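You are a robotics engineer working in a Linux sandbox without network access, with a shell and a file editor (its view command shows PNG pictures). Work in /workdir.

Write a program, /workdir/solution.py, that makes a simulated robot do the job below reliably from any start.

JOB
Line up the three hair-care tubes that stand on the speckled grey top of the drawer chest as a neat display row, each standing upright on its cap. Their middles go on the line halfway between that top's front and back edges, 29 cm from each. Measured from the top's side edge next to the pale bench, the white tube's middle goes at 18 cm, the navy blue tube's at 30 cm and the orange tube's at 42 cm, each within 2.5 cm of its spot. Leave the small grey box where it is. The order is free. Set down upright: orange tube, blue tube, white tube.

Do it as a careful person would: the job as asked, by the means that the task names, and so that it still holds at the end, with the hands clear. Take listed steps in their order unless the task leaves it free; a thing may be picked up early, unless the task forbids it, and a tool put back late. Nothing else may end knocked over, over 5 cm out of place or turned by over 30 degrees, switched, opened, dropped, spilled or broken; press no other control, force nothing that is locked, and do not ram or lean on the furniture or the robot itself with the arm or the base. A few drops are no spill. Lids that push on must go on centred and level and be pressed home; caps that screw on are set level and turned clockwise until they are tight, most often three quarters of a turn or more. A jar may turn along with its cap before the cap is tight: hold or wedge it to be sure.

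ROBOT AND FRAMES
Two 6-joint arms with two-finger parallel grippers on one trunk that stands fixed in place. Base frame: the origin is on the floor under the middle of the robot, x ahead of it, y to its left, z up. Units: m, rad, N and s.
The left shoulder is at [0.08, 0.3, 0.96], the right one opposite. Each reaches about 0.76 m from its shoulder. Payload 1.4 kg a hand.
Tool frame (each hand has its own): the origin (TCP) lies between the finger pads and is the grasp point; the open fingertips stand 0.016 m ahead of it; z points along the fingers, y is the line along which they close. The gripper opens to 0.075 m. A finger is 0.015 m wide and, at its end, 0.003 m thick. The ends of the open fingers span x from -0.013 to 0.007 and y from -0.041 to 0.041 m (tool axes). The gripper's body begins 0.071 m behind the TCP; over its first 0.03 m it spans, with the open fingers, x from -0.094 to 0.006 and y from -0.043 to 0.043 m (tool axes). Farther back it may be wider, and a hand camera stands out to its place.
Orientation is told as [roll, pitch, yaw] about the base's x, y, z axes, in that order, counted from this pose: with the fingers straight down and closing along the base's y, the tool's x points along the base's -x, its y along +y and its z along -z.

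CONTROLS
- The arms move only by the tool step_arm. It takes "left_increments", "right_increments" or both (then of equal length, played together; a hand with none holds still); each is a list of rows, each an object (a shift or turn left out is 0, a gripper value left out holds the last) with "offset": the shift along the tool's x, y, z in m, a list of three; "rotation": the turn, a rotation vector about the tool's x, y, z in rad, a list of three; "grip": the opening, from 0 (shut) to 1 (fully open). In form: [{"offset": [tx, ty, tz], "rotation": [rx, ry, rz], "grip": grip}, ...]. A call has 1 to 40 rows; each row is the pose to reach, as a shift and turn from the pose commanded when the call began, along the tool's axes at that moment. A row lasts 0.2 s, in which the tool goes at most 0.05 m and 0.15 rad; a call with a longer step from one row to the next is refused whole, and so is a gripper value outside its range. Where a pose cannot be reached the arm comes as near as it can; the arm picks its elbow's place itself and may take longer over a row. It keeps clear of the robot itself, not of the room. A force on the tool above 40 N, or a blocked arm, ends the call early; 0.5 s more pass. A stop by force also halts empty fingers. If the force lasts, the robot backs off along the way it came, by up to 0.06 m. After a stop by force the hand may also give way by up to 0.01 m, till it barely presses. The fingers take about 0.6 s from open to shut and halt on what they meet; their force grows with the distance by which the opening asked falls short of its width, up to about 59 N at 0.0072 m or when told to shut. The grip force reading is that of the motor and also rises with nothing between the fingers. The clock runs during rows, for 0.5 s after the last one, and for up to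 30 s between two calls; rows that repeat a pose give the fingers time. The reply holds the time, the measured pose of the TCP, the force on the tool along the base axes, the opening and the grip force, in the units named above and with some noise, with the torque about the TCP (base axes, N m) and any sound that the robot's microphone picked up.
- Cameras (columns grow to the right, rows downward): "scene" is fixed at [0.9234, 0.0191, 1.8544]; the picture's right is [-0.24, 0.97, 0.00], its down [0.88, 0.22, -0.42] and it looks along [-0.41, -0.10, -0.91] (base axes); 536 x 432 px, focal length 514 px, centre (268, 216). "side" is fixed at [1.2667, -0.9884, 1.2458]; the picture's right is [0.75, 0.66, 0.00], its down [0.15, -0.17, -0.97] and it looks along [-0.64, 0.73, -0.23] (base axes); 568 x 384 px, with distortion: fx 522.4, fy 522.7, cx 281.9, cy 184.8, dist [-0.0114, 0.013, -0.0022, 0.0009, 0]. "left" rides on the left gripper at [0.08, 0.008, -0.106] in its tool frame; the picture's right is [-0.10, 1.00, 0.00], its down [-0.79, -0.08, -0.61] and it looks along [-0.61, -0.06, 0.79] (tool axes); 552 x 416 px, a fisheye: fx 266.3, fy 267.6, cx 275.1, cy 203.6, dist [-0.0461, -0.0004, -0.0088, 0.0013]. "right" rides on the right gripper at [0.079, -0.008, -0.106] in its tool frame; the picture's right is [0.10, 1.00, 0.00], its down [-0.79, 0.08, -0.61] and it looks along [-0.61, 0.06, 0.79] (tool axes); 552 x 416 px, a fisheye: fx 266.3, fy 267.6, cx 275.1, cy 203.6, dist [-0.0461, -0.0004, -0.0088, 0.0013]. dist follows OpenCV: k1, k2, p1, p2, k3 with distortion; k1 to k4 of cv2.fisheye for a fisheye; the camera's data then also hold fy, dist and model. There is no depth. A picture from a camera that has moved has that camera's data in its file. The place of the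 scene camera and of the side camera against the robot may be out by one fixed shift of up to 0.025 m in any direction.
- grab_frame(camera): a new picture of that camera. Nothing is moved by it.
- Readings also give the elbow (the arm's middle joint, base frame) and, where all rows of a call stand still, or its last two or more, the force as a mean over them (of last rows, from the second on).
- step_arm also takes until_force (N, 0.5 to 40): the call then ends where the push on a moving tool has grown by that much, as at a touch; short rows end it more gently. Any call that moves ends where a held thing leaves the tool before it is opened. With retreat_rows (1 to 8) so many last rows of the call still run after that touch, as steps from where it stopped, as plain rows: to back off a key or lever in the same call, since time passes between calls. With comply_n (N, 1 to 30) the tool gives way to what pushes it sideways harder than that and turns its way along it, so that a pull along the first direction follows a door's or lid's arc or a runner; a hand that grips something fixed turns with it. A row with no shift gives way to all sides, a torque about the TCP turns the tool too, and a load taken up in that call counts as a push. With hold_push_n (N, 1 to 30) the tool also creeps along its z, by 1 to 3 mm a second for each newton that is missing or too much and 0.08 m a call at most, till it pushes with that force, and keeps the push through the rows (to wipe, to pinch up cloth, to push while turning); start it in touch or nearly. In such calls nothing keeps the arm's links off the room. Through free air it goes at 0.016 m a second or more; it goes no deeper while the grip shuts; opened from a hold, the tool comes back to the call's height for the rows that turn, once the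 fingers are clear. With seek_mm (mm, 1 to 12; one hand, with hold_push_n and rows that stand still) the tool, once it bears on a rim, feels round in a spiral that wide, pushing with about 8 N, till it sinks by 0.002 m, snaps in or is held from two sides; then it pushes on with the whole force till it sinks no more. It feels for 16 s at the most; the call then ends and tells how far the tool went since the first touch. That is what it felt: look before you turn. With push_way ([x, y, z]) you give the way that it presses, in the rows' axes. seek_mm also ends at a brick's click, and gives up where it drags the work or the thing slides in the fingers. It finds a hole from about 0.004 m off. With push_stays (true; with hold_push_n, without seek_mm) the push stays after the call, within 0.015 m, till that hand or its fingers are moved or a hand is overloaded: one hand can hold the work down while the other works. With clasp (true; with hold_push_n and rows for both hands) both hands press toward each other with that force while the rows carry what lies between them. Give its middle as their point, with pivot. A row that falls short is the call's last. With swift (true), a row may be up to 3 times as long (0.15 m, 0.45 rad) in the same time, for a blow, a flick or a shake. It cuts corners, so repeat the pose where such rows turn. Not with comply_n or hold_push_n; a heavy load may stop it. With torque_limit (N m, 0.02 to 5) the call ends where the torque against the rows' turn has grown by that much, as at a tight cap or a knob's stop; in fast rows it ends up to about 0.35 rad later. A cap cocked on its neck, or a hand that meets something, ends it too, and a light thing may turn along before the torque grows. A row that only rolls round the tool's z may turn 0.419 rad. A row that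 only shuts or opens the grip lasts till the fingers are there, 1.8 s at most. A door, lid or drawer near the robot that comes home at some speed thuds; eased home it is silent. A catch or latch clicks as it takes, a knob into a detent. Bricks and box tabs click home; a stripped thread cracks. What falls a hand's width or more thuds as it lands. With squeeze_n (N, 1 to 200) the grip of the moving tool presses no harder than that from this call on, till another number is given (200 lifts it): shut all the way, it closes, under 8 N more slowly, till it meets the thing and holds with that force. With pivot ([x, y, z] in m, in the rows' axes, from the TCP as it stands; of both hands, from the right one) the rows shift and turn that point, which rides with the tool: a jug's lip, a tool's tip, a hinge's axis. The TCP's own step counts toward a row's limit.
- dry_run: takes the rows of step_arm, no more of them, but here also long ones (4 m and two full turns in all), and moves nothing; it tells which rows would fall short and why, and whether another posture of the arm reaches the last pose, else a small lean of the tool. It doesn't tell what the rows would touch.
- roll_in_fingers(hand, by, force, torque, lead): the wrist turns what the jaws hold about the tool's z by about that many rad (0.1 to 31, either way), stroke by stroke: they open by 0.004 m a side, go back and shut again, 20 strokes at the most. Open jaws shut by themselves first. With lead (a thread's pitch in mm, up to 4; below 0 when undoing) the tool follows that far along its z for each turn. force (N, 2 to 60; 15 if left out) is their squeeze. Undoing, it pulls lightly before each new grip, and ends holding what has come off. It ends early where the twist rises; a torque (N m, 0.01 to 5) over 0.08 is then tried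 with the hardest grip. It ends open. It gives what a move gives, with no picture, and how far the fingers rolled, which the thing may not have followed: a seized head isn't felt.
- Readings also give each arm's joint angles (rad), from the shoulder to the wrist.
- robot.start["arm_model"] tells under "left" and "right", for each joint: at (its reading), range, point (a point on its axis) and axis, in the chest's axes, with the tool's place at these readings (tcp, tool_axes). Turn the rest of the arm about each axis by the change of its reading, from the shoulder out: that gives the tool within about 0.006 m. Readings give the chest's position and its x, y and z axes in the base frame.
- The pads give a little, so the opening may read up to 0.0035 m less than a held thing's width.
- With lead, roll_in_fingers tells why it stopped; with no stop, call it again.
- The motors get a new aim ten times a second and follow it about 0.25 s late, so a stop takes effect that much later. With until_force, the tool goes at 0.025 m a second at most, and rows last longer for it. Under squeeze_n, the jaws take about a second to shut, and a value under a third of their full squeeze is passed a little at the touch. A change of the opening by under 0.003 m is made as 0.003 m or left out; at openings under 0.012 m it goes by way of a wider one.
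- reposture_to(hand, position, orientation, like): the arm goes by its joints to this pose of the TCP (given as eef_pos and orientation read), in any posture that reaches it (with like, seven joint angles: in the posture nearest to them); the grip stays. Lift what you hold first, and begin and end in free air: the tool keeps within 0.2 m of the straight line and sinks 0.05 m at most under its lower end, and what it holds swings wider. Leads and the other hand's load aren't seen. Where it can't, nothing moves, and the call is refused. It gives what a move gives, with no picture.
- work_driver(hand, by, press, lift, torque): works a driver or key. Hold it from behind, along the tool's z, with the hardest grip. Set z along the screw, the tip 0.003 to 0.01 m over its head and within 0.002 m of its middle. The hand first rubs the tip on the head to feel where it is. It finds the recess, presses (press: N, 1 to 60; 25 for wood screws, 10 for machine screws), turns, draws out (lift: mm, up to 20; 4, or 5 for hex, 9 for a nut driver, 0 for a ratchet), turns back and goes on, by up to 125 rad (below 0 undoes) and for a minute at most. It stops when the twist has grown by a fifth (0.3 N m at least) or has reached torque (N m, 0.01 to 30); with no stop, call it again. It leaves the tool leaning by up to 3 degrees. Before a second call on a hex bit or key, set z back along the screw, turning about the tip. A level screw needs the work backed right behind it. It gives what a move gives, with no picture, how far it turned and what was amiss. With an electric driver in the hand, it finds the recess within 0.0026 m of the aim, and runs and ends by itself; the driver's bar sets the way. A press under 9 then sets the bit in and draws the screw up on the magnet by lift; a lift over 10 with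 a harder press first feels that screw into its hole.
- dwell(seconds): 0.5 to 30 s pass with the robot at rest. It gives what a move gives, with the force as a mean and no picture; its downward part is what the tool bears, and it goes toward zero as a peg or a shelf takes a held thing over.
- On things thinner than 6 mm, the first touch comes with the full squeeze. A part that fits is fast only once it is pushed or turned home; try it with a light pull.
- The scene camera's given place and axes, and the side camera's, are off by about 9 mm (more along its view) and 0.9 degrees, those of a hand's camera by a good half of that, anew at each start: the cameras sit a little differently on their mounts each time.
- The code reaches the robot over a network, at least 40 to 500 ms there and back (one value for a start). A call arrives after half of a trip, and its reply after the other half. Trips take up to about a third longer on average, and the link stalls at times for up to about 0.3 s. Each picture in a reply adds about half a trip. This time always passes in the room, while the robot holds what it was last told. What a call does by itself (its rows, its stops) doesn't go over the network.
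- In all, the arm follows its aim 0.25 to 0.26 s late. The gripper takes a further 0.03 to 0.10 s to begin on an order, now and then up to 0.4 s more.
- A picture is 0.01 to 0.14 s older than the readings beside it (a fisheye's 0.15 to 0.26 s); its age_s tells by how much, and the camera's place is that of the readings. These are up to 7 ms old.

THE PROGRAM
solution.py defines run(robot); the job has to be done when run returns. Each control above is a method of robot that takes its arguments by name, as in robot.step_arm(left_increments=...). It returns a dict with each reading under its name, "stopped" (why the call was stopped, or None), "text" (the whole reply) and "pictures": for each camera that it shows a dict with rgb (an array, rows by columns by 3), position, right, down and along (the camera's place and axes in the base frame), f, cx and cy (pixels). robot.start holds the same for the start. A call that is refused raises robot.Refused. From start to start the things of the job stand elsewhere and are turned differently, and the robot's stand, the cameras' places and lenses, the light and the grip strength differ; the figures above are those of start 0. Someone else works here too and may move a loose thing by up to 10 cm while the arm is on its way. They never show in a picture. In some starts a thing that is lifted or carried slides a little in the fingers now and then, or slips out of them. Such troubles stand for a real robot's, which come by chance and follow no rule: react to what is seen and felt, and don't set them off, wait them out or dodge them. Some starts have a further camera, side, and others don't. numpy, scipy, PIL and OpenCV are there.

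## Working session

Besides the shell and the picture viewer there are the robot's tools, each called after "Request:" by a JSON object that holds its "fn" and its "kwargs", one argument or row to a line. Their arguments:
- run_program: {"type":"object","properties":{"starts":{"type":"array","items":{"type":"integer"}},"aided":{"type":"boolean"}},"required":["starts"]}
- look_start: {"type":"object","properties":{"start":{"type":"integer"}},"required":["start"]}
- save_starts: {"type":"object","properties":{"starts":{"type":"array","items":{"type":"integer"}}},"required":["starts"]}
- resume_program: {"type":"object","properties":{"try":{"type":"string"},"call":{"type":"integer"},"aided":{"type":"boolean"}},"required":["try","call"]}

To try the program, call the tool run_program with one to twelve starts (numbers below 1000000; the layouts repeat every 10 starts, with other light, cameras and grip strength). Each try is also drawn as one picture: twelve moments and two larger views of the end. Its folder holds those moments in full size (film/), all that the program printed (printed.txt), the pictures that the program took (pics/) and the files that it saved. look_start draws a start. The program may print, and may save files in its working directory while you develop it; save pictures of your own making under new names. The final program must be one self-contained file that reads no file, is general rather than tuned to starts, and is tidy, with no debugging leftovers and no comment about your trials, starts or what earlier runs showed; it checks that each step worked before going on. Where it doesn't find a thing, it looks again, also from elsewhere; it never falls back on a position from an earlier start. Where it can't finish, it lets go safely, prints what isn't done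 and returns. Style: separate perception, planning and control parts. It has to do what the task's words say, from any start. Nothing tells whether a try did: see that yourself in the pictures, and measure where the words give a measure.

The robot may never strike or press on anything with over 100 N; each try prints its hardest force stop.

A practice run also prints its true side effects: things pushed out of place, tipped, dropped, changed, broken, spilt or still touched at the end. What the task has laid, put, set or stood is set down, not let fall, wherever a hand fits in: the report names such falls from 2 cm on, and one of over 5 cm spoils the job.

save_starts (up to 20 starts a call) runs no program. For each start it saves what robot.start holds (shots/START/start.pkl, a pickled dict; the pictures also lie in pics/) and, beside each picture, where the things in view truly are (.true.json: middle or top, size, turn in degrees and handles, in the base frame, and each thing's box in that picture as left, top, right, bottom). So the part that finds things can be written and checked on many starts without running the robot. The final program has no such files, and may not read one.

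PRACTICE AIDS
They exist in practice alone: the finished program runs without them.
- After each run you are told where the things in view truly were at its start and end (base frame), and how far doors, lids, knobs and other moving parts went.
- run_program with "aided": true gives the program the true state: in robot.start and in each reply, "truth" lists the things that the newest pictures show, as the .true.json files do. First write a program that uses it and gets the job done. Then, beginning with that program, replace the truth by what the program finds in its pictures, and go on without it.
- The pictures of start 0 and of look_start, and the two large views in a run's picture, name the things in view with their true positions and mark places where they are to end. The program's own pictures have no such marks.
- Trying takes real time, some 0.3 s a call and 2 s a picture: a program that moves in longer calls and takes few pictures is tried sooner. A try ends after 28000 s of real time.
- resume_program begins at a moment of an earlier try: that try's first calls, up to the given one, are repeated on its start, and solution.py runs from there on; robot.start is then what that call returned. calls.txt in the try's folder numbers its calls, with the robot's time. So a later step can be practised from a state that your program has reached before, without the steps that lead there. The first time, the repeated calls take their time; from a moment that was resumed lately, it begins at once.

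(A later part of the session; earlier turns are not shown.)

View /workdir/runs/031_start62/film.png

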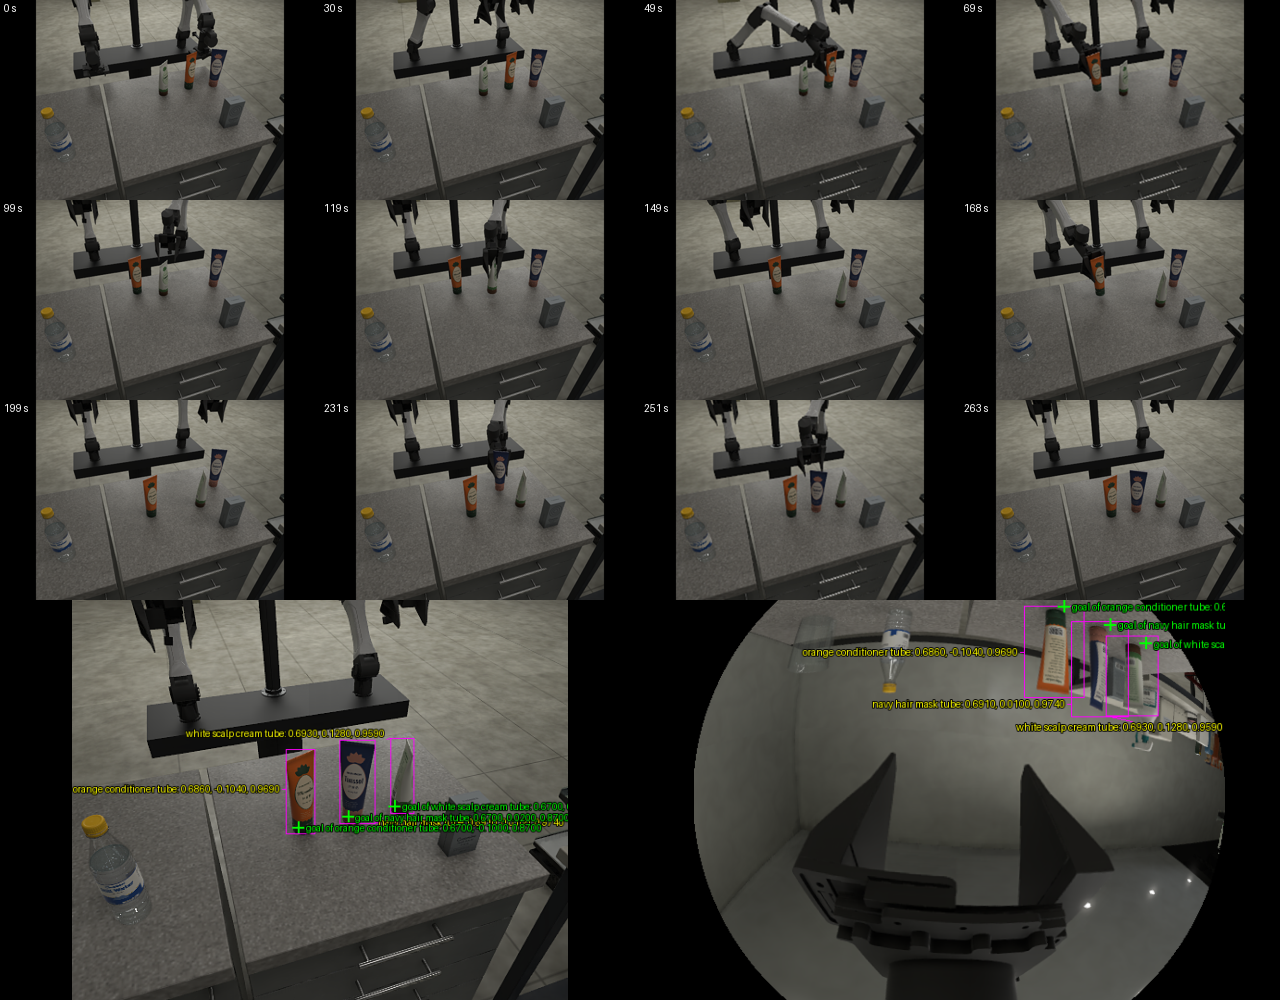

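```bash
cd /workdir && sed -n 1,520p solution.py
```

```text
"""Line up the three hair-care tubes on the drawer chest's top.

Perception fits models of the top and of the tubes to the pictures, planning picks the order, the hand and
a clear way for each move, and control carries the moves out and checks them.
"""
import itertools
from collections import Counter
from contextlib import suppress
from dataclasses import dataclass, replace

import cv2
import numpy as np
from scipy.spatial.transform import Rotation

# ----------------------------------------------------------------------------------------------------------
# The job and its things (m, rad, N)
# ----------------------------------------------------------------------------------------------------------

TOP_HEIGHT, TOP_DEPTH, TOP_WIDTH = 0.87, 0.58, 0.60
SPOT_FROM_BENCH_EDGE = {"orange tube": 0.42, "navy tube": 0.30, "white tube": 0.18}
TOLERANCE = 0.025
SIDES = ("left", "right")
CAP_RADIUS, BAND_HEIGHT = 0.022, 0.040
GRIP_HEIGHT = 0.09          # above the cap's end, just over a tube's centre of mass
BOX_SIZE = np.array([0.066, 0.040, 0.128])

# Red, green and blue, each relative to the grey of the top.
COLOURS = {"orange": (1.42, 0.72, 0.36), "navy": (0.40, 0.45, 0.66), "white": (1.32, 1.37, 1.34),
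           "bottle green": (0.30, 0.46, 0.36), "salmon": (1.12, 0.74, 0.68), "brown": (0.48, 0.35, 0.28),
           "green": (0.54, 0.88, 0.54), "cream": (1.36, 1.28, 1.11), "ivory": (1.20, 1.18, 1.17),
           "mint": (1.12, 1.26, 1.10), "blue grey": (0.92, 0.98, 1.04)}


@dataclass(frozen=True)
class Make:
    """A tube's size, and the colours of its parts."""
    length: float
    crimp: float
    cap: str
    band: str
    body: str
    label: str

    def section(self, height):
        """Half the width along the crimp and half the thickness, at heights above the cap's end."""
        part = np.clip((height - 0.022) / (self.length - 0.030), 0, 1)
        return CAP_RADIUS + part * (self.crimp / 2 - CAP_RADIUS), 0.001 + (CAP_RADIUS - 0.001) * (1 - part**2.3)

    def surface(self, height, angle):
        wide, thick = self.section(height)
        return np.stack(np.broadcast_arrays(wide * np.cos(angle), thick * np.sin(angle), height), -1)


MAKES = {"orange tube": Make(0.19, 0.067, "bottle green", "bottle green", "orange", "cream"),
         "navy tube": Make(0.20, 0.070, "salmon", "salmon", "navy", "ivory"),
         "white tube": Make(0.17, 0.066, "brown", "green", "white", "mint")}

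# ----------------------------------------------------------------------------------------------------------
# Geometry
# ----------------------------------------------------------------------------------------------------------

UP = np.array([0.0, 0.0, 1.0])
FINGERS_DOWN = np.diag([-1.0, 1.0, -1.0])


def turn(vector):
    """Rotation matrices for rotation vectors of any leading shape."""
    vector = np.asarray(vector, float)
    return Rotation.from_rotvec(vector.reshape(-1, 3)).as_matrix().reshape(vector.shape + (3,))


def turn_vector(matrix):
    return Rotation.from_matrix(matrix).as_rotvec()


def about_z(angle):
    return turn(np.asarray(angle, float)[..., None] * UP)


def direction(heading):
    heading = np.asarray(heading, float)
    return np.stack([np.cos(heading), np.sin(heading), np.zeros_like(heading)], -1)


def unit(vector):
    return vector / np.maximum(np.linalg.norm(vector, axis=-1, keepdims=True), 1e-12)


def bearing(vector):
    return np.arctan2(vector[..., 1], vector[..., 0])


def wrapped(angle):
    return (angle + np.pi) % (2 * np.pi) - np.pi


def swing(start, end):
    """The shortest turn from one unit vector to another, as a rotation vector."""
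    axis = np.cross(start, end)
    return unit(axis) * np.arctan2(np.linalg.norm(axis), start @ end)


def flat_distance(a, b):
    return float(np.hypot(a[0] - b[0], a[1] - b[1]))


@dataclass(frozen=True)
class Pose:
    """A place, and axes as the columns of a matrix."""
    place: np.ndarray
    axes: np.ndarray

    def __matmul__(self, other):
        return Pose(self.place + self.axes @ other.place, self.axes @ other.axes)

    def inverse(self):
        return Pose(-self.axes.T @ self.place, self.axes.T)

    def shifted(self, shift):
        return Pose(self.place + shift, self.axes)

    def apply(self, points):
        return np.asarray(points) @ self.axes.T + self.place

    def toward(self, other, part):
        return Pose(self.place + part * (other.place - self.place),
                    turn(part * turn_vector(other.axes @ self.axes.T)) @ self.axes)

    @property
    def tilt(self):
        return float(np.arccos(np.clip(self.axes[2, 2], -1, 1)))


def tool_pose(reply, side):
    axes = Rotation.from_euler("xyz", reply[f"{side}_orientation"]).as_matrix() @ FINGERS_DOWN
    return Pose(np.array(reply[f"{side}_eef_pos"]), axes)


# A thing's pose has its origin under its foot and z along its length; a tube's x runs along its crimp.
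# A tube rests on its cap, or on either face with its crimp a little lower than its cap.
STANDING = Pose(np.zeros(3), np.eye(3))
LYING = [Pose(np.array([-GRIP_HEIGHT, 0, 0.029]), turn([0, np.pi / 2 + 0.12, 0]) @ about_z(face * np.pi / 2))
         for face in (1, -1)]


def is_standing(thing):
    return thing.tilt < 0.35


def posture_of(thing):
    return STANDING if is_standing(thing) else LYING[int(thing.axes[2, 1] < 0)]


def spot_of(thing):
    """The x, y and yaw at which a thing rests in its posture."""
    return np.r_[thing.apply(GRIP_HEIGHT * UP)[:2], bearing(thing.axes[:, 0 if is_standing(thing) else 2])]


def levelled(tube):
    """A tube turned, about the place where it is gripped, to the way in which it rests on a level top."""
    axes = about_z(spot_of(tube)[2]) @ posture_of(tube).axes
    return Pose(tube.apply(GRIP_HEIGHT * UP) - GRIP_HEIGHT * axes[:, 2], axes)


@dataclass(frozen=True)
class Layout:
    """The top (y toward the pale bench), the things on it by name, and those of them that the last look showed."""
    top: Pose
    things: dict
    seen: frozenset = frozenset()

    def spot(self, name):
        return self.top.apply([0.0, TOP_WIDTH / 2 - SPOT_FROM_BENCH_EDGE[name], 0.0])

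    def miss(self, name):
        return flat_distance(self.things[name].place, self.spot(name))

    def standing_tubes(self):
        return [name for name in MAKES if name in self.things and is_standing(self.things[name])]

    def inset(self, points):
        """How far points lie inside the top's edges."""
        local = np.abs(self.top.inverse().apply(points))
        return np.minimum(TOP_DEPTH / 2 - local[..., 0], TOP_WIDTH / 2 - local[..., 1])

    def with_thing(self, name, pose):
        return replace(self, things={**self.things, name: pose})

    def without(self, name):
        return replace(self, things={other: pose for other, pose in self.things.items() if other != name})

    def shifted(self, shift):
        things = {name: pose.shifted(shift) for name, pose in self.things.items()}
        return Layout(self.top.shifted(shift), things, self.seen)

# ----------------------------------------------------------------------------------------------------------
# Perception
# ----------------------------------------------------------------------------------------------------------


class View:
    """One picture with its lens and the camera's pose."""

    def __init__(self, picture):
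        self.rgb = picture["rgb"].astype(np.float32)
        self.pose = Pose(np.array(picture["position"]), Rotation.from_matrix(
            np.array([picture["right"], picture["down"], picture["along"]]).T).as_matrix())
        self.focal = np.array([picture["f"], picture.get("fy", picture["f"])])
        self.centre = np.array([picture["cx"], picture["cy"]]) - 0.5
        self.fisheye = picture.get("model") == "fisheye"
        self.dist = np.array(picture.get("dist", np.zeros(5)))
        self.size = np.array(self.rgb.shape[1::-1])

    def project(self, points):
        """Columns and rows of points."""
        local = (points - self.pose.place) @ self.pose.axes
        flat, depth = local[..., :2], local[..., 2]
        if self.fisheye:
            radius = np.maximum(np.hypot(flat[..., 0], flat[..., 1]), 1e-9)
            angle = np.arctan2(radius, depth)
            scale = angle * np.polyval(np.r_[self.dist[::-1], 1.0], angle**2) / radius
        else:
            scale = 1 / np.maximum(depth, 1e-3)
            square = np.minimum((flat**2).sum(-1) * scale**2, 2.0)
            scale = scale * np.polyval(np.r_[self.dist[[4, 1, 0]], 1.0], square)
        return flat * scale[..., None] * self.focal + self.centre

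    def shows(self, pixels, margin=2):
        return ((pixels >= margin) & (pixels <= self.size - 1 - margin)).all(-1)

    def hull(self, points):
        """A mask of the pixels that a cloud of points covers."""
        pixels, mask = self.project(points), np.zeros(self.rgb.shape[:2], np.uint8)
        pixels = pixels[self.shows(pixels, margin=-20)].round().astype(np.int32)
        if len(pixels):
            cv2.fillConvexPoly(mask, cv2.convexHull(pixels), 1)
        return cv2.dilate(mask, np.ones((3, 3))) > 0

    def relative_to(self, grey):
        return ((blur(self.rgb, 0.6) + 1) / grey).astype(np.float32)


def sample(image, pixels):
    """An image's values at pixels of any shape; its border goes on outside of it."""
    grid = pixels.reshape(pixels.shape[0], -1, 2).astype(np.float32)
    values = cv2.remap(image, grid, None, cv2.INTER_LINEAR, borderMode=cv2.BORDER_REPLICATE)
    return values.reshape(pixels.shape[:-1] + image.shape[2:])


def blur(image, sigma):
    return cv2.GaussianBlur(image, (0, 0), sigma)


def climb(score, start, spread, rounds=14, count=96):
    """The parameters with the best score near a start, by a shrinking random search, and that score."""
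    random = np.random.default_rng(0)
    spread = np.asarray(spread, float)
    mean, cover = np.zeros(len(spread)), np.eye(len(spread))
    for _ in range(rounds):
        tries = mean + random.standard_normal((count, len(spread))) @ np.linalg.cholesky(cover).T
        tries[0] = mean
        best = tries[np.argsort(-score(start + tries * spread))[:count // 8]]
        cover = 0.25 * cover + 0.75 * (best - mean).T @ (best - mean) / len(best)
        mean = best.mean(0)
    found = start + mean * spread
    return found, float(score(found[None])[0])


class TopFinder:
    """Finds the top's edges where its speckle ends. Only changes of brightness along an edge count as
    speckle, so that the edge itself and straight lines beside it do not."""
    CELL = 0.004
    AHEAD = np.array([0.62, 0.0, TOP_HEIGHT])

    def __init__(self, view):
        self.view = view
        grey = view.rgb.mean(-1)
        around = cv2.medianBlur(grey.astype(np.uint8), 31)
        self.maps = blur(np.dstack([np.log(grey + 40), np.log((around + 10.0) / (grey + 10))]).astype(np.float32), 0.7)
        light, _, shown = self.look(self.AHEAD + self.grid(0.2))
        self.grain = np.median(cv2.blur(np.abs(np.diff(light, append=0)), (11, 3))[shown])

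    def grid(self, half):
        return np.moveaxis(np.mgrid[-half:half:self.CELL, -half:half:self.CELL, :1], 0, -1)[:, :, 0]

    def look(self, points):
        """Brightness, darkness against the surroundings, and visibility at points."""
        pixels = self.view.project(points)
        return (*np.moveaxis(sample(self.maps, pixels), -1, 0), self.view.shows(pixels))

    def speckle(self, change, dark):
        """From 0 to 1: how much a stretch looks like the top, rather than smooth or like a dark groove."""
        return np.clip(2.2 * change / self.grain - 0.75, 0.0, 1.0) * np.clip(1.6 - dark / 0.12, 0.0, 1.0)

    def outline(self):
        """Rough x, y, z and yaw of the best speckled rectangle before the robot, from bird's-eye views."""
        grid, best = self.grid(0.62), (-np.inf, None)
        half = round((TOP_DEPTH + TOP_WIDTH) / 4 / self.CELL)
        for yaw in np.radians(np.arange(-45, 45, 2.5)):
            places = Pose(self.AHEAD, about_z(yaw)).apply(grid)
            light, dark, shown = self.look(places)
            total = np.zeros_like(light)
            for flip in np.asarray, np.transpose:
                change = np.abs(np.diff(flip(light), append=0))
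                speckle = self.speckle(cv2.blur(change, (11, 3)), cv2.blur(flip(dark), (11, 3)))
                known = cv2.erode(flip(shown).astype(np.uint8), np.ones((9, 13)), borderValue=0)
                total += flip(cv2.blur(known * (2 * speckle - 1), (2 * half, 2 * half)))
                for way in -1, 1:
                    step = known * (np.roll(speckle, 2 * way, 0) - np.roll(speckle, -2 * way, 0))
                    line = cv2.blur(step, (2 * half, 1)) / np.sqrt(cv2.blur(known * 1.0, (2 * half, 1)) + 0.05)
                    on_edge = np.roll(cv2.dilate(line, np.ones((3, 1))), -way * half, 0)
                    within = cv2.dilate(line, np.ones((2 * half - 15, 1)))
                    total += flip(on_edge - within)
            total[np.abs(grid).max(-1) > 0.3] = -np.inf
            k = np.unravel_index(total.argmax(), total.shape)
            best = max(best, (total[k], (*places[k], yaw)))
        return np.array(best[1])

    def strips(self, tops, offsets):
        """Brightness, speckle and visibility on lines beside the edges of tops, by top, edge, offset and piece."""
        outward = direction(np.radians([0, 90, 180, 270]))[:, None, None, None]
        half = np.array([TOP_DEPTH, TOP_WIDTH, TOP_DEPTH, TOP_WIDTH])[:, None, None, None, None] / 2
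        along = np.arange(-70, 70).reshape(10, 14, 1) * self.CELL
        local = outward * (half + np.reshape(offsets, (-1, 1, 1, 1))) + np.cross(UP, outward) * along
        points = tops[:, None, :3] + local.reshape(-1, 3) @ np.swapaxes(about_z(tops[:, 3]), 1, 2)
        light, dark, shown = (values.reshape((len(tops),) + local.shape[:-1]) for values in self.look(points))
        return light.mean(-1), self.speckle(np.abs(np.diff(light)).mean(-1), dark.mean(-1)), shown.all((2, 4))

    def evidence(self, tops):
        light, speckle, shown = self.strips(tops, [-0.005, -0.002, 0.002, 0.005])
        inside, outside = speckle[:, :, :2].mean(2), speckle[:, :, 2:].mean(2)
        step = np.sqrt(np.abs(light[:, :, 1] - light[:, :, 2]) + 0.01) - 0.1
        return ((inside - outside + 3 * step * speckle[:, :, 0]) * shown).mean(-1)

    def bench_side(self, top):
        """The quarter turns that bring y to the open side, across from the speckled top that adjoins."""
        _, speckle, shown = self.strips(top[None], np.linspace(0.05, 0.15, 8))
        adjoining = ((np.median(speckle, 2) - 0.5) * shown).sum(-1)[0]
        return int(adjoining.argmax()) - 3

    def score(self, tops):
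        return self.evidence(tops).sum(-1) - 0.05 * ((tops[:, 2] - TOP_HEIGHT) / 0.02)**2

    def rescaled(self, top):
        """Tries each height that the camera's error allows, with each shift across either pair of edges."""
        shifts, camera, tops = np.arange(-0.021, 0.0215, 0.002), self.view.pose.place, []
        for height in TOP_HEIGHT + np.arange(-0.044, 0.045, 0.004):
            centre = camera + (top[:3] - camera) * (height - camera[2]) / (top[2] - camera[2])
            axes = about_z(top[3])[:, :2]
            evidence = self.evidence(np.c_[centre + np.outer(shifts, axes.sum(1)), np.full(len(shifts), top[3])])
            best = [shifts[evidence[:, first::2].sum(1).argmax()] for first in (0, 1)]
            tops.append(np.r_[centre + axes @ best, top[3]])
        return tops[self.score(np.array(tops)).argmax()]

    def find(self):
        """The top's pose, with y toward the pale bench; None if its edges are not clear."""
        top = self.outline()
        top[3] += self.bench_side(top) * np.pi / 2
        top, _ = climb(self.score, top, [0.008, 0.008, 0.012, 0.015], rounds=9, count=64)
        top, _ = climb(self.score, self.rescaled(top), [0.001, 0.001, 0.002, 0.003], rounds=5, count=64)
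        evidence = self.evidence(top[None])[0]
        return Pose(top[:3], about_z(top[3])) if min(evidence[::2].sum(), evidence[1::2].sum()) > 0.6 else None


TOP_POINTS = np.mgrid[-0.5:0.5:45j, -0.5:0.5:45j, :1].reshape(3, -1).T * [TOP_DEPTH, TOP_WIDTH, 0]


def top_grey(view, top, smooth):
    """The top's own colour at each pixel: a robust fit of a constant, or of a smooth quadratic."""
    pixels = np.mgrid[:view.size[0], :view.size[1]].T
    u, v = np.moveaxis(pixels / view.size - 0.5, -1, 0)
    terms = np.dstack([np.ones_like(u)] + ([u, v, u * u, u * v, v * v] if smooth else []))
    lit = (view.rgb.mean(-1) > 15) & (pixels % 4 == 0).all(-1)
    used = lit & view.hull(top.apply(0.93 * TOP_POINTS))
    used = used if used.sum() > 100 else lit
    colours = np.log(blur(view.rgb, 1.5)[used] + 1)
    fitted = np.median(colours, 0)
    for scale in 0.25, 0.15, 0.08, 0.08:
        weight = 1 / (1 + ((colours - fitted)**2).sum(-1, keepdims=True) / (3 * scale**2))
        factors = np.linalg.lstsq(weight * terms[used], weight * colours, rcond=None)[0]
        fitted = terms[used] @ factors
    return np.exp(np.clip(terms @ factors, fitted.min(0), fitted.max(0)))


def tint(colour, softness, light_weight):
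    """Colours relative to the top's as two bounded hue coordinates and a bounded brightness."""
    red, green, blue = np.moveaxis(colour, -1, 0)
    total = red + green + blue + 0.3
    hue = np.stack([(red - green) / 1.414, (2 * blue - red - green) / 2.449], -1) / total[..., None]
    hue /= np.sqrt((hue**2).sum(-1, keepdims=True) + softness**2)
    return np.concatenate([hue, light_weight * np.tanh(np.log(total / 3.3) / 0.35)[..., None]], -1).astype(np.float32)


@dataclass(frozen=True)
class Skin:
    """A thing's surface as small patches: their middles, their areas as outward vectors, and their colours."""
    points: np.ndarray
    areas: np.ndarray
    colours: np.ndarray


def tube_skin(make, rows, columns, up_to=None):
    lower = np.linspace(0, BAND_HEIGHT, 2 * max(1, rows // 6) + 1)
    heights = np.r_[lower, np.linspace(BAND_HEIGHT, up_to or make.length, rows + 1)[1:]][:, None]
    corners = make.surface(heights, np.linspace(0, 2 * np.pi, columns + 1))
    areas = np.cross(corners[1:, 1:] - corners[:-1, :-1], corners[1:, :-1] - corners[:-1, 1:]) / 2
    points = (corners[1:, 1:] + corners[:-1, :-1] + corners[1:, :-1] + corners[:-1, 1:]).reshape(-1, 3) / 4
    x, y, z = points.T
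    along = (z - BAND_HEIGHT) / (make.length - BAND_HEIGHT)
    parts = [(z < BAND_HEIGHT / 2, make.cap), (z < BAND_HEIGHT, make.band),
             ((y < 0) & (np.hypot(x / 0.022, (along - 0.45) / 0.275) < 1), make.label),
             ((y < 0) & (np.hypot(x / 0.016, (along - 0.795) / 0.07) < 1), make.band),
             ((y > 0) & (np.abs(x) < 0.0205) & (along > 0.02) & (along < 0.91), make.label)]
    colours = np.select([where[:, None] for where, _ in parts], [np.array(COLOURS[name]) for _, name in parts],
                        np.array(COLOURS[make.body]))
    return Skin(points, areas.reshape(-1, 3), colours)


def box_skin(cells):
    steps = (np.arange(cells) + 0.5) / cells - 0.5
    face = np.stack(np.broadcast_arrays(steps[:, None], steps, 0.5), -1).reshape(-1, 3)
    faces = [(side * np.roll(face, k, 1), side * np.roll(UP, k)) for k in range(3) for side in (1, -1)]
    points = np.vstack([(patches + UP / 2) * BOX_SIZE for patches, _ in faces])
    areas = np.repeat([normal * BOX_SIZE.prod() / BOX_SIZE for _, normal in faces], cells**2, 0) / cells**2
    return Skin(points, areas, np.tile(COLOURS["blue grey"], (len(points), 1)))


@dataclass(frozen=True)
class Model:
    """How a thing is matched: its skins, its ways to rest with the yaws to try, and the settings of its tint."""
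    fine: Skin
    rough: Skin
    postures: tuple
    style: tuple


# In shade, white is no brighter than the top: its faint hue has to count for more, and its brightness for less.
MODELS = {name: Model(tube_skin(make, 24, 28), tube_skin(make, 7, 8), ((STANDING, 6), (LYING[0], 16), (LYING[1], 16)),
                      (0.03, 0.3) if make.body == "white" else (0.05, 0.5)) for name, make in MAKES.items()}
MODELS["grey box"] = Model(box_skin(10), box_skin(3), ((STANDING, 3),), (0.02, 0.0))


@dataclass(frozen=True)
class Match:
    """Likeness is near 1 where a thing is seen and near 0 where it is not; the score also grows with its size."""
    pose: Pose
    score: float
    likeness: float


class Matcher:
    """Rates poses of a thing by how much of a picture's colours its skin explains."""

    def __init__(self, view, colours, style):
        self.view, self.style = view, style
        self.tints = {0.0: tint(colours, *style)}

    def rate(self, skin, places, axes, sigma=0.0):
        """Score and likeness of each pose, in the picture blurred by sigma."""
        if sigma not in self.tints:
            self.tints[sigma] = blur(self.tints[0.0], sigma)
        camera = ((self.view.pose.place - places)[:, None] @ axes)[:, 0]
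        facing = np.maximum(camera @ skin.areas.T - (skin.points * skin.areas).sum(-1), 0)
        square = (camera**2).sum(-1)[:, None] - 2 * camera @ skin.points.T + (skin.points**2).sum(-1)
        pixel_count = facing / (square * np.sqrt(square)) * self.view.focal.prod()
        pixels = self.view.project(places[:, None] + skin.points @ np.swapaxes(axes, 1, 2))
        seen, expected = sample(self.tints[sigma], pixels), tint(skin.colours, *self.style)
        whole_power = pixel_count @ (expected**2).sum(-1) + 1e-9
        pixel_count *= self.view.shows(pixels, margin=0)
        expected_power = np.maximum(pixel_count @ (expected**2).sum(-1), 0.3 * whole_power)
        seen_power = np.maximum((pixel_count * (seen**2).sum(-1)).sum(-1), 0.4 * expected_power)
        strength = (pixel_count * (seen * expected).sum(-1)).sum(-1) / np.sqrt(expected_power)
        likeness = strength / np.sqrt(seen_power)
        return strength * likeness**2, likeness

    def match(self, skin, pose):
        score, likeness = self.rate(skin, pose.place[None], pose.axes[None])
        return Match(pose, float(score[0]), float(likeness[0]))


class TopSearch:
    """Finds things that rest on the top in one picture. What has been found is painted out for the next.
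    A hand's fisheye shows much of the room behind the things, so its matches have to be closer."""

    def __init__(self, view, top):
        self.view, self.top = view, top
        self.faint, self.clear, self.sure = (0.78, 0.78, 0.78) if view.fisheye else (0.5, 0.66, 0.73)
        self.colours = view.relative_to(top_grey(view, top, smooth=True))
        self.on_top = view.hull(top.apply(TOP_POINTS))[..., None]

    def resting(self, posture, spots):
        """Places and axes of a thing at spots (x, y, yaw)."""
        spin = about_z(spots[:, 2])
        return spots * [1, 1, 0] + self.top.place[2] * UP + spin @ posture.place, spin @ posture.axes

    def refine(self, matcher, model, posture, spot):
        for sigma, spread in (2.0, [0.005, 0.005, 0.15]), (0.0, [0.002, 0.002, 0.08]):
            spot, _ = climb(lambda spots: matcher.rate(model.fine, *self.resting(posture, spots), sigma)[0],
                            spot, spread, rounds=5, count=40)
        places, axes = self.resting(posture, spot[None])
        return matcher.match(model.fine, Pose(places[0], axes[0]))

    def anywhere(self, matcher, model, posture, turns):
        """The best match of a posture, out of several peaks of a rough search of the whole top."""
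        grid = self.top.apply(np.mgrid[-0.29:0.29:0.013, -0.30:0.30:0.013, :1].reshape(3, -1).T)[:, :2]
        layers = [np.c_[grid, np.full(len(grid), yaw)] for yaw in np.arange(turns) * 2 * np.pi / turns]
        scores = np.concatenate([matcher.rate(model.rough, *self.resting(posture, spots), 2.0)[0] for spots in layers])
        spots, matches = np.vstack(layers), []
        for _ in range(4):
            peak = spots[scores.argmax()]
            scores[np.linalg.norm(spots[:, :2] - peak[:2], axis=1) < 0.04] = -np.inf
            near = np.mgrid[-0.012:0.013:0.006, -0.012:0.013:0.006, :2 * np.pi:np.pi / 12].reshape(3, -1).T + peak
            spot = near[matcher.rate(model.fine, *self.resting(posture, near), 2.0)[0].argmax()]
            matches.append(self.refine(matcher, model, posture, spot))
            if matches[-1].likeness > self.sure:
                break
        return max(matches, key=lambda match: match.score)

    def matcher(self, name, posture):
        """Only a standing tube can show against what lies beyond the top."""
```

```bash
cd /workdir && sed -n 520,700p solution.py
```

```text
        """Only a standing tube can show against what lies beyond the top."""
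        tall = name in MAKES and posture is STANDING
        return Matcher(self.view, self.colours if tall else np.where(self.on_top, self.colours, 1), MODELS[name].style)

    def find(self, name, expected, quick):
        """A thing's pose, or None. A faint match will do where the thing is expected; elsewhere it must be clear.
        Only a quick search stops at the expected place, as a lying tube can pass for a standing one."""
        model, matches = MODELS[name], []
        if expected:
            posture = posture_of(expected)
            near = self.refine(self.matcher(name, posture), model, posture, spot_of(expected))
            if quick and near.likeness > self.sure:
                return near.pose
            matches = [near] if near.likeness > self.faint else []
        for posture, turns in model.postures:
            match = self.anywhere(self.matcher(name, posture), model, posture, turns)
            matches += [match] if match.likeness > self.clear else []
        return max(matches, key=lambda match: match.score).pose if matches else None

    def paint_out(self, name, pose):
        self.colours[self.view.hull(pose.apply(MODELS[name].fine.points))] = 1


LOWER_HALF = 0.095


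def finger_outline():
    """Points on the outline of the open fingers as the hand camera sees it, and the way out of the finger at each."""
    outer = [(0.007, 0.0388, 0.013), (0.007, 0.0433, -0.015), (0.007, 0.0574, -0.048), (0.007, 0.0605, -0.058)]
    inner = [(-0.006, 0.0375, 0.013), (-0.0215, 0.0375, -0.0085), (-0.037, 0.0375, -0.030)]
    lines = [np.linspace(line[:-1], line[1:], 8, endpoint=False).reshape(-1, 3) for line in (outer, inner)]
    points, outward = np.vstack(lines), np.repeat([[0, 1, 0], [0, -1, 0]], [len(line) for line in lines], 0)
    return np.vstack([points, points * [1, -1, 1]]), np.vstack([outward, -outward])


def mount_error(view, tool):
    """How far the open fingers lie from where the camera's given place puts them, along the tool's axes."""
    light = np.log(blur(view.rgb.mean(-1), 0.8) + 8)
    points, outward = finger_outline()

    def contrast(shifts, gap):
        outside, inside = (sample(light, view.project(tool.apply(points + way * outward + shifts[:, None])))
                           for way in (gap, -gap))
        return np.tanh((outside - inside) / 0.5).mean(-1) - 0.004 * ((shifts / 0.005)**2).sum(-1)

    shift, _ = climb(lambda shifts: contrast(shifts, 0.003), np.zeros(3), [0.006] * 3, rounds=8)
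    return climb(lambda shifts: contrast(shifts, 0.0007), shift, [0.0015] * 3, rounds=8)[0]


class CloseFit:
    """Fits the lower half of a tube, which the gripper neither hides nor shades, to a hand camera's picture."""
    SKINS = {name: tube_skin(make, 30, 32, up_to=LOWER_HALF) for name, make in MAKES.items()}

    def __init__(self, view, grey, name):
        self.view, self.make, self.skin = view, MAKES[name], self.SKINS[name]
        colours = view.relative_to(grey)
        self.matcher = Matcher(view, colours, (0.08, 0.0))
        slope = cv2.Sobel(blur(np.log(colours + 0.1), 0.8), cv2.CV_32F, 1, 0) / 8
        self.edges = np.tanh(np.linalg.norm(slope, axis=-1) / 0.12)

    def outline(self, places, axes):
        """How strong the picture's edges are along both sides of the tube."""
        heights = np.linspace(0.003, LOWER_HALF, 24)
        wide, thick = self.make.section(heights)
        camera = ((self.view.pose.place - places)[:, None] @ axes)
        u, v = camera[..., 0] / wide, camera[..., 1] / thick
        aside = np.arccos(1 / np.maximum(np.hypot(u, v), 1))
        sides = np.hstack([self.make.surface(heights, np.arctan2(v, u) + way * aside) for way in (-1, 1)])
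        return sample(self.edges, self.view.project(places[:, None] + sides @ np.swapaxes(axes, 1, 2))).mean(-1)

    def fit(self, guess, doubt):
        """The match near a guess. The doubt is a shift and a turn about the grip: ahead, to the left and along."""
        pivot, doubt = guess.apply(GRIP_HEIGHT * UP), np.array(doubt)
        left = unit(np.cross(guess.axes[:, 2], pivot - self.view.pose.place))
        frame = np.c_[np.cross(left, guess.axes[:, 2]), left, guess.axes[:, 2]]

        def poses(changes):
            axes = turn(changes[:, 3:] @ frame.T) @ guess.axes
            return pivot + changes[:, :3] @ frame.T - GRIP_HEIGHT * axes[..., 2], axes

        def score(changes, sigma, edge_weight=0.0):
            colour = np.log(np.maximum(self.matcher.rate(self.skin, *poses(changes), sigma)[0], 0) + 1)
            return 40 * (colour + edge_weight * self.outline(*poses(changes))) - 0.5 * ((changes / doubt)**2).sum(-1)

        tries = np.random.default_rng(0).uniform(-2.3, 2.3, (400, 6)) * doubt * [1, 1, 1, 0.3, 0.3, 1]
        change = tries[score(tries, 5.0).argmax()]
        rough, fine = np.minimum(doubt, [[0.01] * 3 + [0.2] * 3, [0.002] * 3 + [0.025, 0.025, 0.1]])
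        change, _ = climb(lambda changes: score(changes, 2.5), change, rough, rounds=8, count=64)
        change, _ = climb(lambda changes: score(changes, 1.0, 1.5), change, fine, rounds=10)
        places, axes = poses(change[None])
        return self.matcher.match(self.skin, Pose(places[0], axes[0]))

    def fit_either_face(self, guess, doubt):
        turned = guess @ Pose(np.zeros(3), about_z(np.pi))
        return max(self.fit(guess, doubt), self.fit(turned, doubt), key=lambda match: match.score)


class Eyes:
    """Takes the pictures and keeps the cameras' corrections."""

    def __init__(self, robot):
        self.robot = robot
        self.scene_shift = np.zeros(3)
        self.mounts = {side: tool_pose(robot.start, side).inverse() @ View(robot.start["pictures"][side]).pose
                       for side in SIDES}
        self.corrections = {side: [] for side in SIDES}

    def grab(self, camera):
        return View(self.robot.grab_frame(camera=camera)["pictures"][camera])

    def find_top(self):
        """An empty layout, or None. The top's height shows by how much the scene camera's is out."""
        top = TopFinder(self.grab("scene")).find()
        if top is None:
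            return None
        self.scene_shift = (TOP_HEIGHT - top.place[2]) * UP
        return Layout(top.shifted(self.scene_shift), {})

    def register(self, layout, shift):
        """Corrects the scene camera's place, and with it the layout."""
        self.scene_shift = self.scene_shift + shift
        return layout.shifted(shift)

    def find_things(self, view, layout, hidden=None, quick=False):
        search, found = TopSearch(view, layout.top), {}
        if hidden:
            search.paint_out(hidden, layout.things[hidden])
        for name in MODELS:
            pose = name != hidden and search.find(name, layout.things.get(name), quick)
            if pose:
                found[name] = pose
                search.paint_out(name, pose)
        return found

    def survey(self, layout, hidden=None, quick=False):
        """The layout from a new scene picture; what does not show stays where it was last."""
        view = self.grab("scene")
        view.pose = view.pose.shifted(self.scene_shift)
        found = self.find_things(view, layout, hidden, quick)
        return Layout(layout.top, {**layout.things, **found}, frozenset(found))

    def fill_in(self, layout, side):
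        """Adds what only a hand's camera shows, placed against the nearest thing that both cameras show."""
        found = self.find_things(self.grab(side), layout)
        for name in found.keys() - layout.seen:
            nearest = min(found.keys() & layout.seen, default=None,
                          key=lambda other: flat_distance(found[other].place, found[name].place))
            shift = layout.things[nearest].place - found[nearest].place if nearest else np.zeros(3)
            layout = replace(layout.with_thing(name, found[name].shifted(shift)), seen=layout.seen | {name})
        return layout

    def close_up(self, side, name, top, fingers_open):
        """A hand camera's picture, ready for fitting a tube, and the tool's pose at that time."""
        view = self.grab(side)
        tool = view.pose @ self.mounts[side].inverse()
        if fingers_open:
            self.corrections[side].append([mount_error(view, tool), top_grey(view, top, smooth=False)[0, 0]])
        error, grey = np.median(self.corrections[side], 0)
        view.pose = view.pose.shifted(-tool.axes @ error)
        return CloseFit(view, grey, name), tool

# ----------------------------------------------------------------------------------------------------------
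# Planning
# ----------------------------------------------------------------------------------------------------------

SLANT = np.radians(70)      # of the fingers from straight down: keeps the hand's body behind a tube's crimp
LOW_GRIP = 0.024            # the tool's height over the top at a lying tube
FINGERS_CLEAR = 0.055       # backed off this far, the fingertips just pass a standing tube's crimp
LIFT = 0.015                # a tube is carried this low, so that it cannot fall far
TRAVEL_HEIGHT = TOP_HEIGHT + 0.305      # the hand camera then clears the tallest tube
TRAVEL_RADIUS, TRAVEL_ASKEW = 0.55, np.radians(40)
HEADINGS = np.radians(np.arange(-80, 81, 8.0))
MOVE_COST = 3.0
MARGINAL_COST = 30.0        # a move that costs more may no longer fit after the next look

# The open hand as balls in the tool frame: x, y, z, radius.
HAND_BALLS = np.array(
    [(x, side * y, z, radius) for side in (-1, 1) for x, y, z, radius in (
        (-0.003, 0.038, 0.008, 0.009), (-0.008, 0.036, -0.020, 0.015), (-0.010, 0.044, -0.055, 0.019),
        (-0.055, 0.044, -0.058, 0.019), (-0.018, 0.024, -0.088, 0.026), (-0.070, 0.024, -0.088, 0.026))]
    + [(-0.044, 0, -0.125, 0.034), (-0.044, 0, -0.170, 0.038), (-0.100, 0, -0.166, 0.035),
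```

```bash
cd /workdir && sed -n 1100,1469p solution.py
```

```text
            moves = self.best_plan(layout, *task)
            if moves:
                return moves[0]
        return None


# ----------------------------------------------------------------------------------------------------------
# Control
# ----------------------------------------------------------------------------------------------------------

MAX_ROWS = 40
SQUEEZE = 25.0
OPEN_WIDTH, HELD_WIDTH = 0.075, (0.025, 0.069)
LAST_LOOK = 0.045           # short of the grip: the fingertips cannot touch the tube yet
GOOD_MISS = 0.015
MAX_SCENE_SHIFT = 0.075
HEIGHT_ERROR = (-0.035, 0.065)      # between a tube's sighted and true height: the arm sags more than it reads
MAX_ROUNDS, MAX_MOVES_PER_TUBE = 30, 9

# Leads are a shift and a turn in the arm's upright plane: outward, to the left, up.
FREE_LEAD = np.array([0.0, 0.0, 0.008, 0.0, 0.0, 0.0])
LOAD_LEAD = np.array([0.006, 0.0, 0.024, 0.0, -0.06, 0.0])
MAX_LEAD = np.array([0.04, 0.03, 0.06, 0.15, 0.18, 0.15])
IN_PLANE = np.array([1.0, 0.0, 1.0, 0.0, 1.0, 0.0])

# How far a tube may be from its guessed pose: a shift and a turn, each ahead, to the left and along the tube.
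DOUBT_FROM_SCENE = (0.02, 0.02, 0.015, 0.05, 0.03, 0.1)
DOUBT_NEARER = (0.007, 0.007, 0.007, 0.05, 0.03, 0.08)
DOUBT_GRIPPED = (0.005, 0.004, 0.005, 0.05, 0.03, 0.35)
DOUBT_CARRIED = (0.001, 0.001, 0.01, 0.02, 0.08, 0.1)
MAX_RIGHTING = 0.14         # of a tube that has tipped in the fingers: more would bring the camera down on the top


class Setback(Exception):
    """A step did not work out; the hand is cleared, and the job goes on from a fresh look."""


def line(first, last, step):
    """Poses that lead straight from one pose to another, by at most a step each."""
    angle = np.linalg.norm(turn_vector(last.axes @ first.axes.T))
    count = int(max(np.linalg.norm(last.place - first.place) / step, angle / min(4 * step, 0.14))) + 1
    return [first.toward(last, (k + 1) / count) for k in range(count - 1)] + [last]


class Hand:
    """One arm's motion. Its aim leads the wanted pose by as much as the soft joints give way."""

    def __init__(self, robot, side, arm):
        self.robot, self.side, self.arm = robot, side, arm
        self.read(robot.start)
        self.aim = self.want = self.pose
        self.lead = FREE_LEAD
        self.way_out = self.pose.shifted(0.06 * UP)
        self.unloaded_lead = None

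    def read(self, reply):
        self.pose, self.width = tool_pose(reply, self.side), reply[f"{self.side}_width"]
        self.fell_short = "out of reach" in reply["text"]

    @property
    def holds(self):
        return HELD_WIDTH[0] < self.width < HELD_WIDTH[1]

    @property
    def is_open(self):
        return self.width > OPEN_WIDTH - 0.002

    def plane(self, place):
        return about_z(bearing(place - self.arm.base))

    def error(self):
        """What is missing to the wanted pose, as a lead."""
        missing = [self.want.place - self.pose.place, turn_vector(self.want.axes @ self.pose.axes.T)]
        return (missing @ self.plane(self.want.place)).ravel()

    def trim(self, gain):
        if not self.fell_short:
            self.lead = np.clip(self.lead + gain * self.error(), -MAX_LEAD, MAX_LEAD)

    def play(self, aims, grips=(), **options):
        """Sends aims as the rows of one call. Where a row falls short, the aim has only gone as far as the hand."""
        steps = [self.aim.inverse() @ aim for aim in aims]
        rows = [{"offset": step.place.tolist(), "rotation": turn_vector(step.axes).tolist()} for step in steps]
        for row, grip in zip(rows, grips):
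            row["grip"] = float(grip)
        ahead = self.pose.inverse() @ self.aim
        try:
            reply = self.robot.step_arm(**{f"{self.side}_increments": rows}, **options)
        except self.robot.Refused as refusal:
            raise Setback(f"a move of the {self.side} hand was refused: {refusal}") from refusal
        self.read(reply)
        self.aim = self.pose @ ahead if self.fell_short else aims[-1]
        if reply["stopped"]:
            self.give_up(f"was stopped: {reply['stopped']}")

    def give_up(self, reason):
        """The commanded pose is no longer known, so the aim starts anew from where the hand is."""
        self.aim = self.want = self.pose
        self.lead = FREE_LEAD
        raise Setback(f"the {self.side} hand {reason}")

    def glide(self, want, step):
        """Moves to a pose on a straight line, by at most a step in each row, or as near to it as the arm can."""
        plane = self.plane(want.place)
        last = Pose(want.place + plane @ self.lead[:3], turn(plane @ self.lead[3:]) @ want.axes)
        for _ in line(self.aim, last, step):
            self.play(line(self.aim, last, step)[:MAX_ROWS])
            if self.aim is last:
                break
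        self.want = want
        error = self.error()
        if np.linalg.norm(error[:3]) > 0.05 or np.linalg.norm(error[3:]) > 0.25:
            self.give_up("did not get where it was sent")

    def settle(self, within):
        """Trims the lead until the hand is where it is wanted."""
        for _ in range(3):
            error = self.error()
            if self.fell_short or np.linalg.norm(error[:3]) < within and np.linalg.norm(error[3:]) < 8 * within:
                return
            self.trim(0.8)
            self.glide(self.want, step=0.01)

    def travel(self, goal):
        """Moves to a stance through free air. Ending far off there means that the aim was not the commanded pose."""
        self.lead, want = FREE_LEAD, pose_of(goal)
        self.glide(want, step=0.035)
        if np.linalg.norm(self.error()[:3]) > 0.016:
            self.aim = self.pose
            self.glide(want, step=0.02)

    def shut(self):
        self.play([self.aim], [0.0], squeeze_n=SQUEEZE)

    def open(self):
        """Opens gently; if that call ends early, all at once."""
        ramp = np.linspace(np.clip(self.width / OPEN_WIDTH, 0, 1), 1, 4)
        for grips in ramp, [1.0], [1.0]:
            if not self.is_open:
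                self.play([self.aim] * len(grips), grips)
        if not self.is_open:
            raise Setback(f"the {self.side} hand did not open")

    def take_up_load(self):
        self.unloaded_lead, self.lead = self.lead, LOAD_LEAD

    def let_go(self):
        """Lowers what the hand has lifted onto the top, lets the top take its weight, and opens."""
        unloaded_lead, self.unloaded_lead = self.unloaded_lead, None
        if unloaded_lead is not None and self.holds:
            self.settle(0.004)
            self.glide(self.want.shifted(-(LIFT + 0.003) * UP), step=0.007)
            self.lead = unloaded_lead * IN_PLANE + self.lead * (1 - IN_PLANE)
            self.glide(self.want, step=0.007)
        self.open()

    def clear(self):
        """Lets go, backs off and rises above all things."""
        self.let_go()
        if self.way_out:
            self.glide(self.way_out, step=0.016)
            self.way_out = None
        if self.want.place[2] < TRAVEL_HEIGHT - 0.02:
            middle, high = self.arm.ascent(stance_of(self.want))
            self.glide(pose_of(middle), step=0.025)
            self.travel(high)

    @property
    def rests(self):
        return np.allclose(stance_of(self.want), self.arm.rest)

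    def rest(self):
        if not self.rests:
            self.travel(self.arm.rest)


def grip_pose(move, tube, back):
    """The tool's pose this far short of a move's grip, made true to the place and axis of the tube as sighted."""
    lean = turn(swing(move.start.axes[:, 2], tube.axes[:, 2]))
    grip = backed_off(pose_of(move.path[0]), back)
    return Pose(tube.place + lean @ (grip.place - move.start.place), lean @ grip.axes)


class Job:
    def __init__(self, robot):
        arms = {side: Arm(robot.start, side) for side in SIDES}
        self.hands = {side: Hand(robot, side, arm) for side, arm in arms.items()}
        self.planner, self.eyes = Planner(arms), Eyes(robot)
        self.layout = None
        self.moves_made = Counter()

    def rest_hands(self):
        for hand in self.hands.values():
            hand.rest()

    def look(self):
        """Renews the layout. A tube not seen standing is looked for with the hands at rest, then with their cameras."""
        if self.layout is None:
            self.rest_hands()
            self.layout = self.eyes.find_top()
        if self.layout is None:
            raise Setback("the top's edges do not show")
        self.layout = self.eyes.survey(self.layout)
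        if self.layout.seen.intersection(self.layout.standing_tubes()) != MAKES.keys():
            self.rest_hands()
            self.layout = self.eyes.survey(self.layout)
        for hand in self.hands.values():
            if not self.layout.seen >= MAKES.keys():
                hand.travel(hand.arm.overlook(self.layout.top.place))
                self.layout = self.eyes.fill_in(self.layout, hand.side)
                hand.rest()

    def check_unmoved(self, hidden=None):
        fresh = self.eyes.survey(self.layout, hidden, quick=True)
        for name in fresh.seen:
            known = self.layout.things.get(name)
            if known is None or flat_distance(fresh.things[name].place, known.place) > 0.02:
                self.layout = fresh
                raise Setback(f"the {name} is not where it was")

    def sight(self, hand, name, guess, doubt):
        """Where a tube is in the terms of a hand's own readings, from that hand's camera."""
        picture, hand.pose = self.eyes.close_up(hand.side, name, self.layout.top, hand.is_open)
        match = (picture.fit_either_face if doubt is DOUBT_FROM_SCENE else picture.fit)(guess, doubt)
        if match.likeness < 0.72:
            raise Setback(f"the {name} is not in front of the {hand.side} hand")
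        return match.pose

    def approach(self, hand, move):
        """Brings the open hand down to the stand-off of a move's grip, and gives the tube as sighted from there."""
        behind = grip_pose(move, move.start, stand_off(move.path[0]))
        middle, high = hand.arm.ascent(stance_of(behind))
        hand.travel(high)
        self.check_unmoved()
        hand.glide(pose_of(middle), step=0.025)
        hand.glide(behind, step=0.025)
        self.check_unmoved(hidden=None if is_standing(move.start) else move.name)
        tube = self.sight(hand, move.name, move.start, DOUBT_FROM_SCENE)
        if not HEIGHT_ERROR[0] < levelled(tube).place[2] - move.start.place[2] < HEIGHT_ERROR[1]:
            raise Setback(f"what the {hand.side} hand sees as the {move.name} does not rest on the top")
        return tube

    def register(self, move, tube):
        """Shifts the layout to where the hand's camera shows a standing tube, and plans its move anew for that."""
        shift = (levelled(tube).place - move.start.place) * [1, 1, 0]
        if np.linalg.norm((self.eyes.scene_shift + shift)[:2]) > MAX_SCENE_SHIFT:
            raise Setback(f"the cameras disagree about the {move.name}")
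        self.layout = self.eyes.register(self.layout, shift)
        handling = self.planner.handling(self.layout, move)
        fresh = handling.carry(move.tube_at(move.path[-1]).place + shift, heading=move.path[0, 3])
        if fresh is None:
            raise Setback(f"the {move.name} has no clear way from here")
        return fresh

    def take(self, hand, move, tube):
        """Closes in on a tube and grips it, lining up anew at each stage. A drag's grip can hide the tube."""
        for back in LAST_LOOK, 0.0:
            hand.way_out = grip_pose(move, tube, stand_off(move.path[0]))
            hand.glide(grip_pose(move, tube, back), step=0.014)
            if not move.is_drag:
                hand.trim(0.4 * IN_PLANE)
                tube = self.sight(hand, move.name, levelled(tube), DOUBT_NEARER)
                hand.glide(grip_pose(move, tube, back), step=0.01)
            hand.settle(0.004)
        hand.shut()
        if not hand.holds:
            raise Setback(f"the fingers missed the {move.name}")
        return tube

    def seat(self, hand, name, first):
        """How a tube sits in the fingers now, given how it sat at first. Its twist does not matter."""
        seen = self.sight(hand, name, hand.pose @ first, DOUBT_CARRIED)
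        seen = hand.pose.inverse() @ seen
        tipped = np.clip(swing(first.axes[:, 2], seen.axes[:, 2]), -MAX_RIGHTING, MAX_RIGHTING)
        return Pose(seen.place, turn(tipped) @ first.axes)

    def bring(self, hand, move, point, start, seat):
        """Takes the gripped tube to a point of the move's path, counted from a start in the hand's own terms."""
        planned = move.tube_at(point)
        self.layout = self.layout.with_thing(move.name, planned)
        tube = Pose(start.place + planned.place - move.start.place, planned.axes @ move.start.axes.T @ start.axes)
        hand.glide(tube @ seat.inverse(), step=0.011)
        if not hand.holds:
            raise Setback(f"the {move.name} slipped out")

    def carry(self, hand, move, tube):
        """Lifts the gripped tube and carries it low along the move's path, allowing for slides in the fingers."""
        tube = self.sight(hand, move.name, levelled(tube), DOUBT_GRIPPED)
        seat = first = hand.pose.inverse() @ tube
        lifted, width = tube.shifted(LIFT * UP), hand.width
        hand.take_up_load()
        self.bring(hand, move, move.path[0], lifted, seat)
        if hand.error()[2] > LIFT / 3:
            hand.settle(0.005)
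        for point in move.waypoints():
            self.check_unmoved(hidden=move.name)
            if abs(hand.width - width) > 0.001:
                seat, width = self.seat(hand, move.name, first), hand.width
            self.bring(hand, move, point, lifted, seat)
            hand.trim(0.6 * IN_PLANE)
        self.bring(hand, move, move.path[-1], lifted, self.seat(hand, move.name, first))

    def drag(self, hand, move, tube):
        """Slides the gripped, lying tube along the move's path without lifting it."""
        seat = hand.want.inverse() @ tube
        for point in move.waypoints():
            self.check_unmoved(hidden=move.name)
            self.bring(hand, move, point, tube, seat)

    def make(self, move):
        """Makes a move. Wherever it ends, the tube is set down there and the hand is cleared."""
        hand = self.hands[move.side]
        tube = self.approach(hand, move)
        if is_standing(move.start):
            move = self.register(move, tube)
        tube = self.take(hand, move, tube)
        try:
            (self.drag if move.is_drag else self.carry)(hand, move, tube)
        finally:
            room = self.planner.handling(self.layout, move).room_behind(stance_of(hand.want))
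            hand.way_out = backed_off(hand.want, room)
        hand.clear()

    def is_due(self, name):
        placed = name in self.layout.standing_tubes() and self.layout.miss(name) < GOOD_MISS
        return name in self.layout.seen and not placed and self.moves_made[name] < MAX_MOVES_PER_TUBE

    def step(self):
        """Makes the next move, if any is left to make."""
        for hand in self.hands.values():
            hand.clear()
        self.look()
        move = self.planner.next_move(self.layout, list(filter(self.is_due, MAKES)))
        if move is None:
            was_resting = all(hand.rests for hand in self.hands.values())
            self.rest_hands()
            return not was_resting
        for side, hand in self.hands.items():
            if side != move.side:
                hand.rest()
        self.moves_made[move.name] += 1
        self.make(move)
        return True

    def report(self):
        for name in MAKES:
            if self.layout is None or name not in self.layout.seen:
                print(f"Not done: the {name} was not found.")
            elif name not in self.layout.standing_tubes():
                print(f"Not done: the {name} is not standing.")
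            else:
                miss = self.layout.miss(name)
                verdict = "Done" if miss < TOLERANCE else "Not done"
                print(f"{verdict}: the {name} stands {1000 * miss:.0f} mm from its spot.")

    def do(self):
        for _ in range(MAX_ROUNDS):
            try:
                if not self.step():
                    break
            except Setback as setback:
                print(f"Setback: {setback}.")
        for hand in self.hands.values():
            with suppress(Setback):
                hand.clear()
        self.report()


def run(robot):
    Job(robot).do()
```

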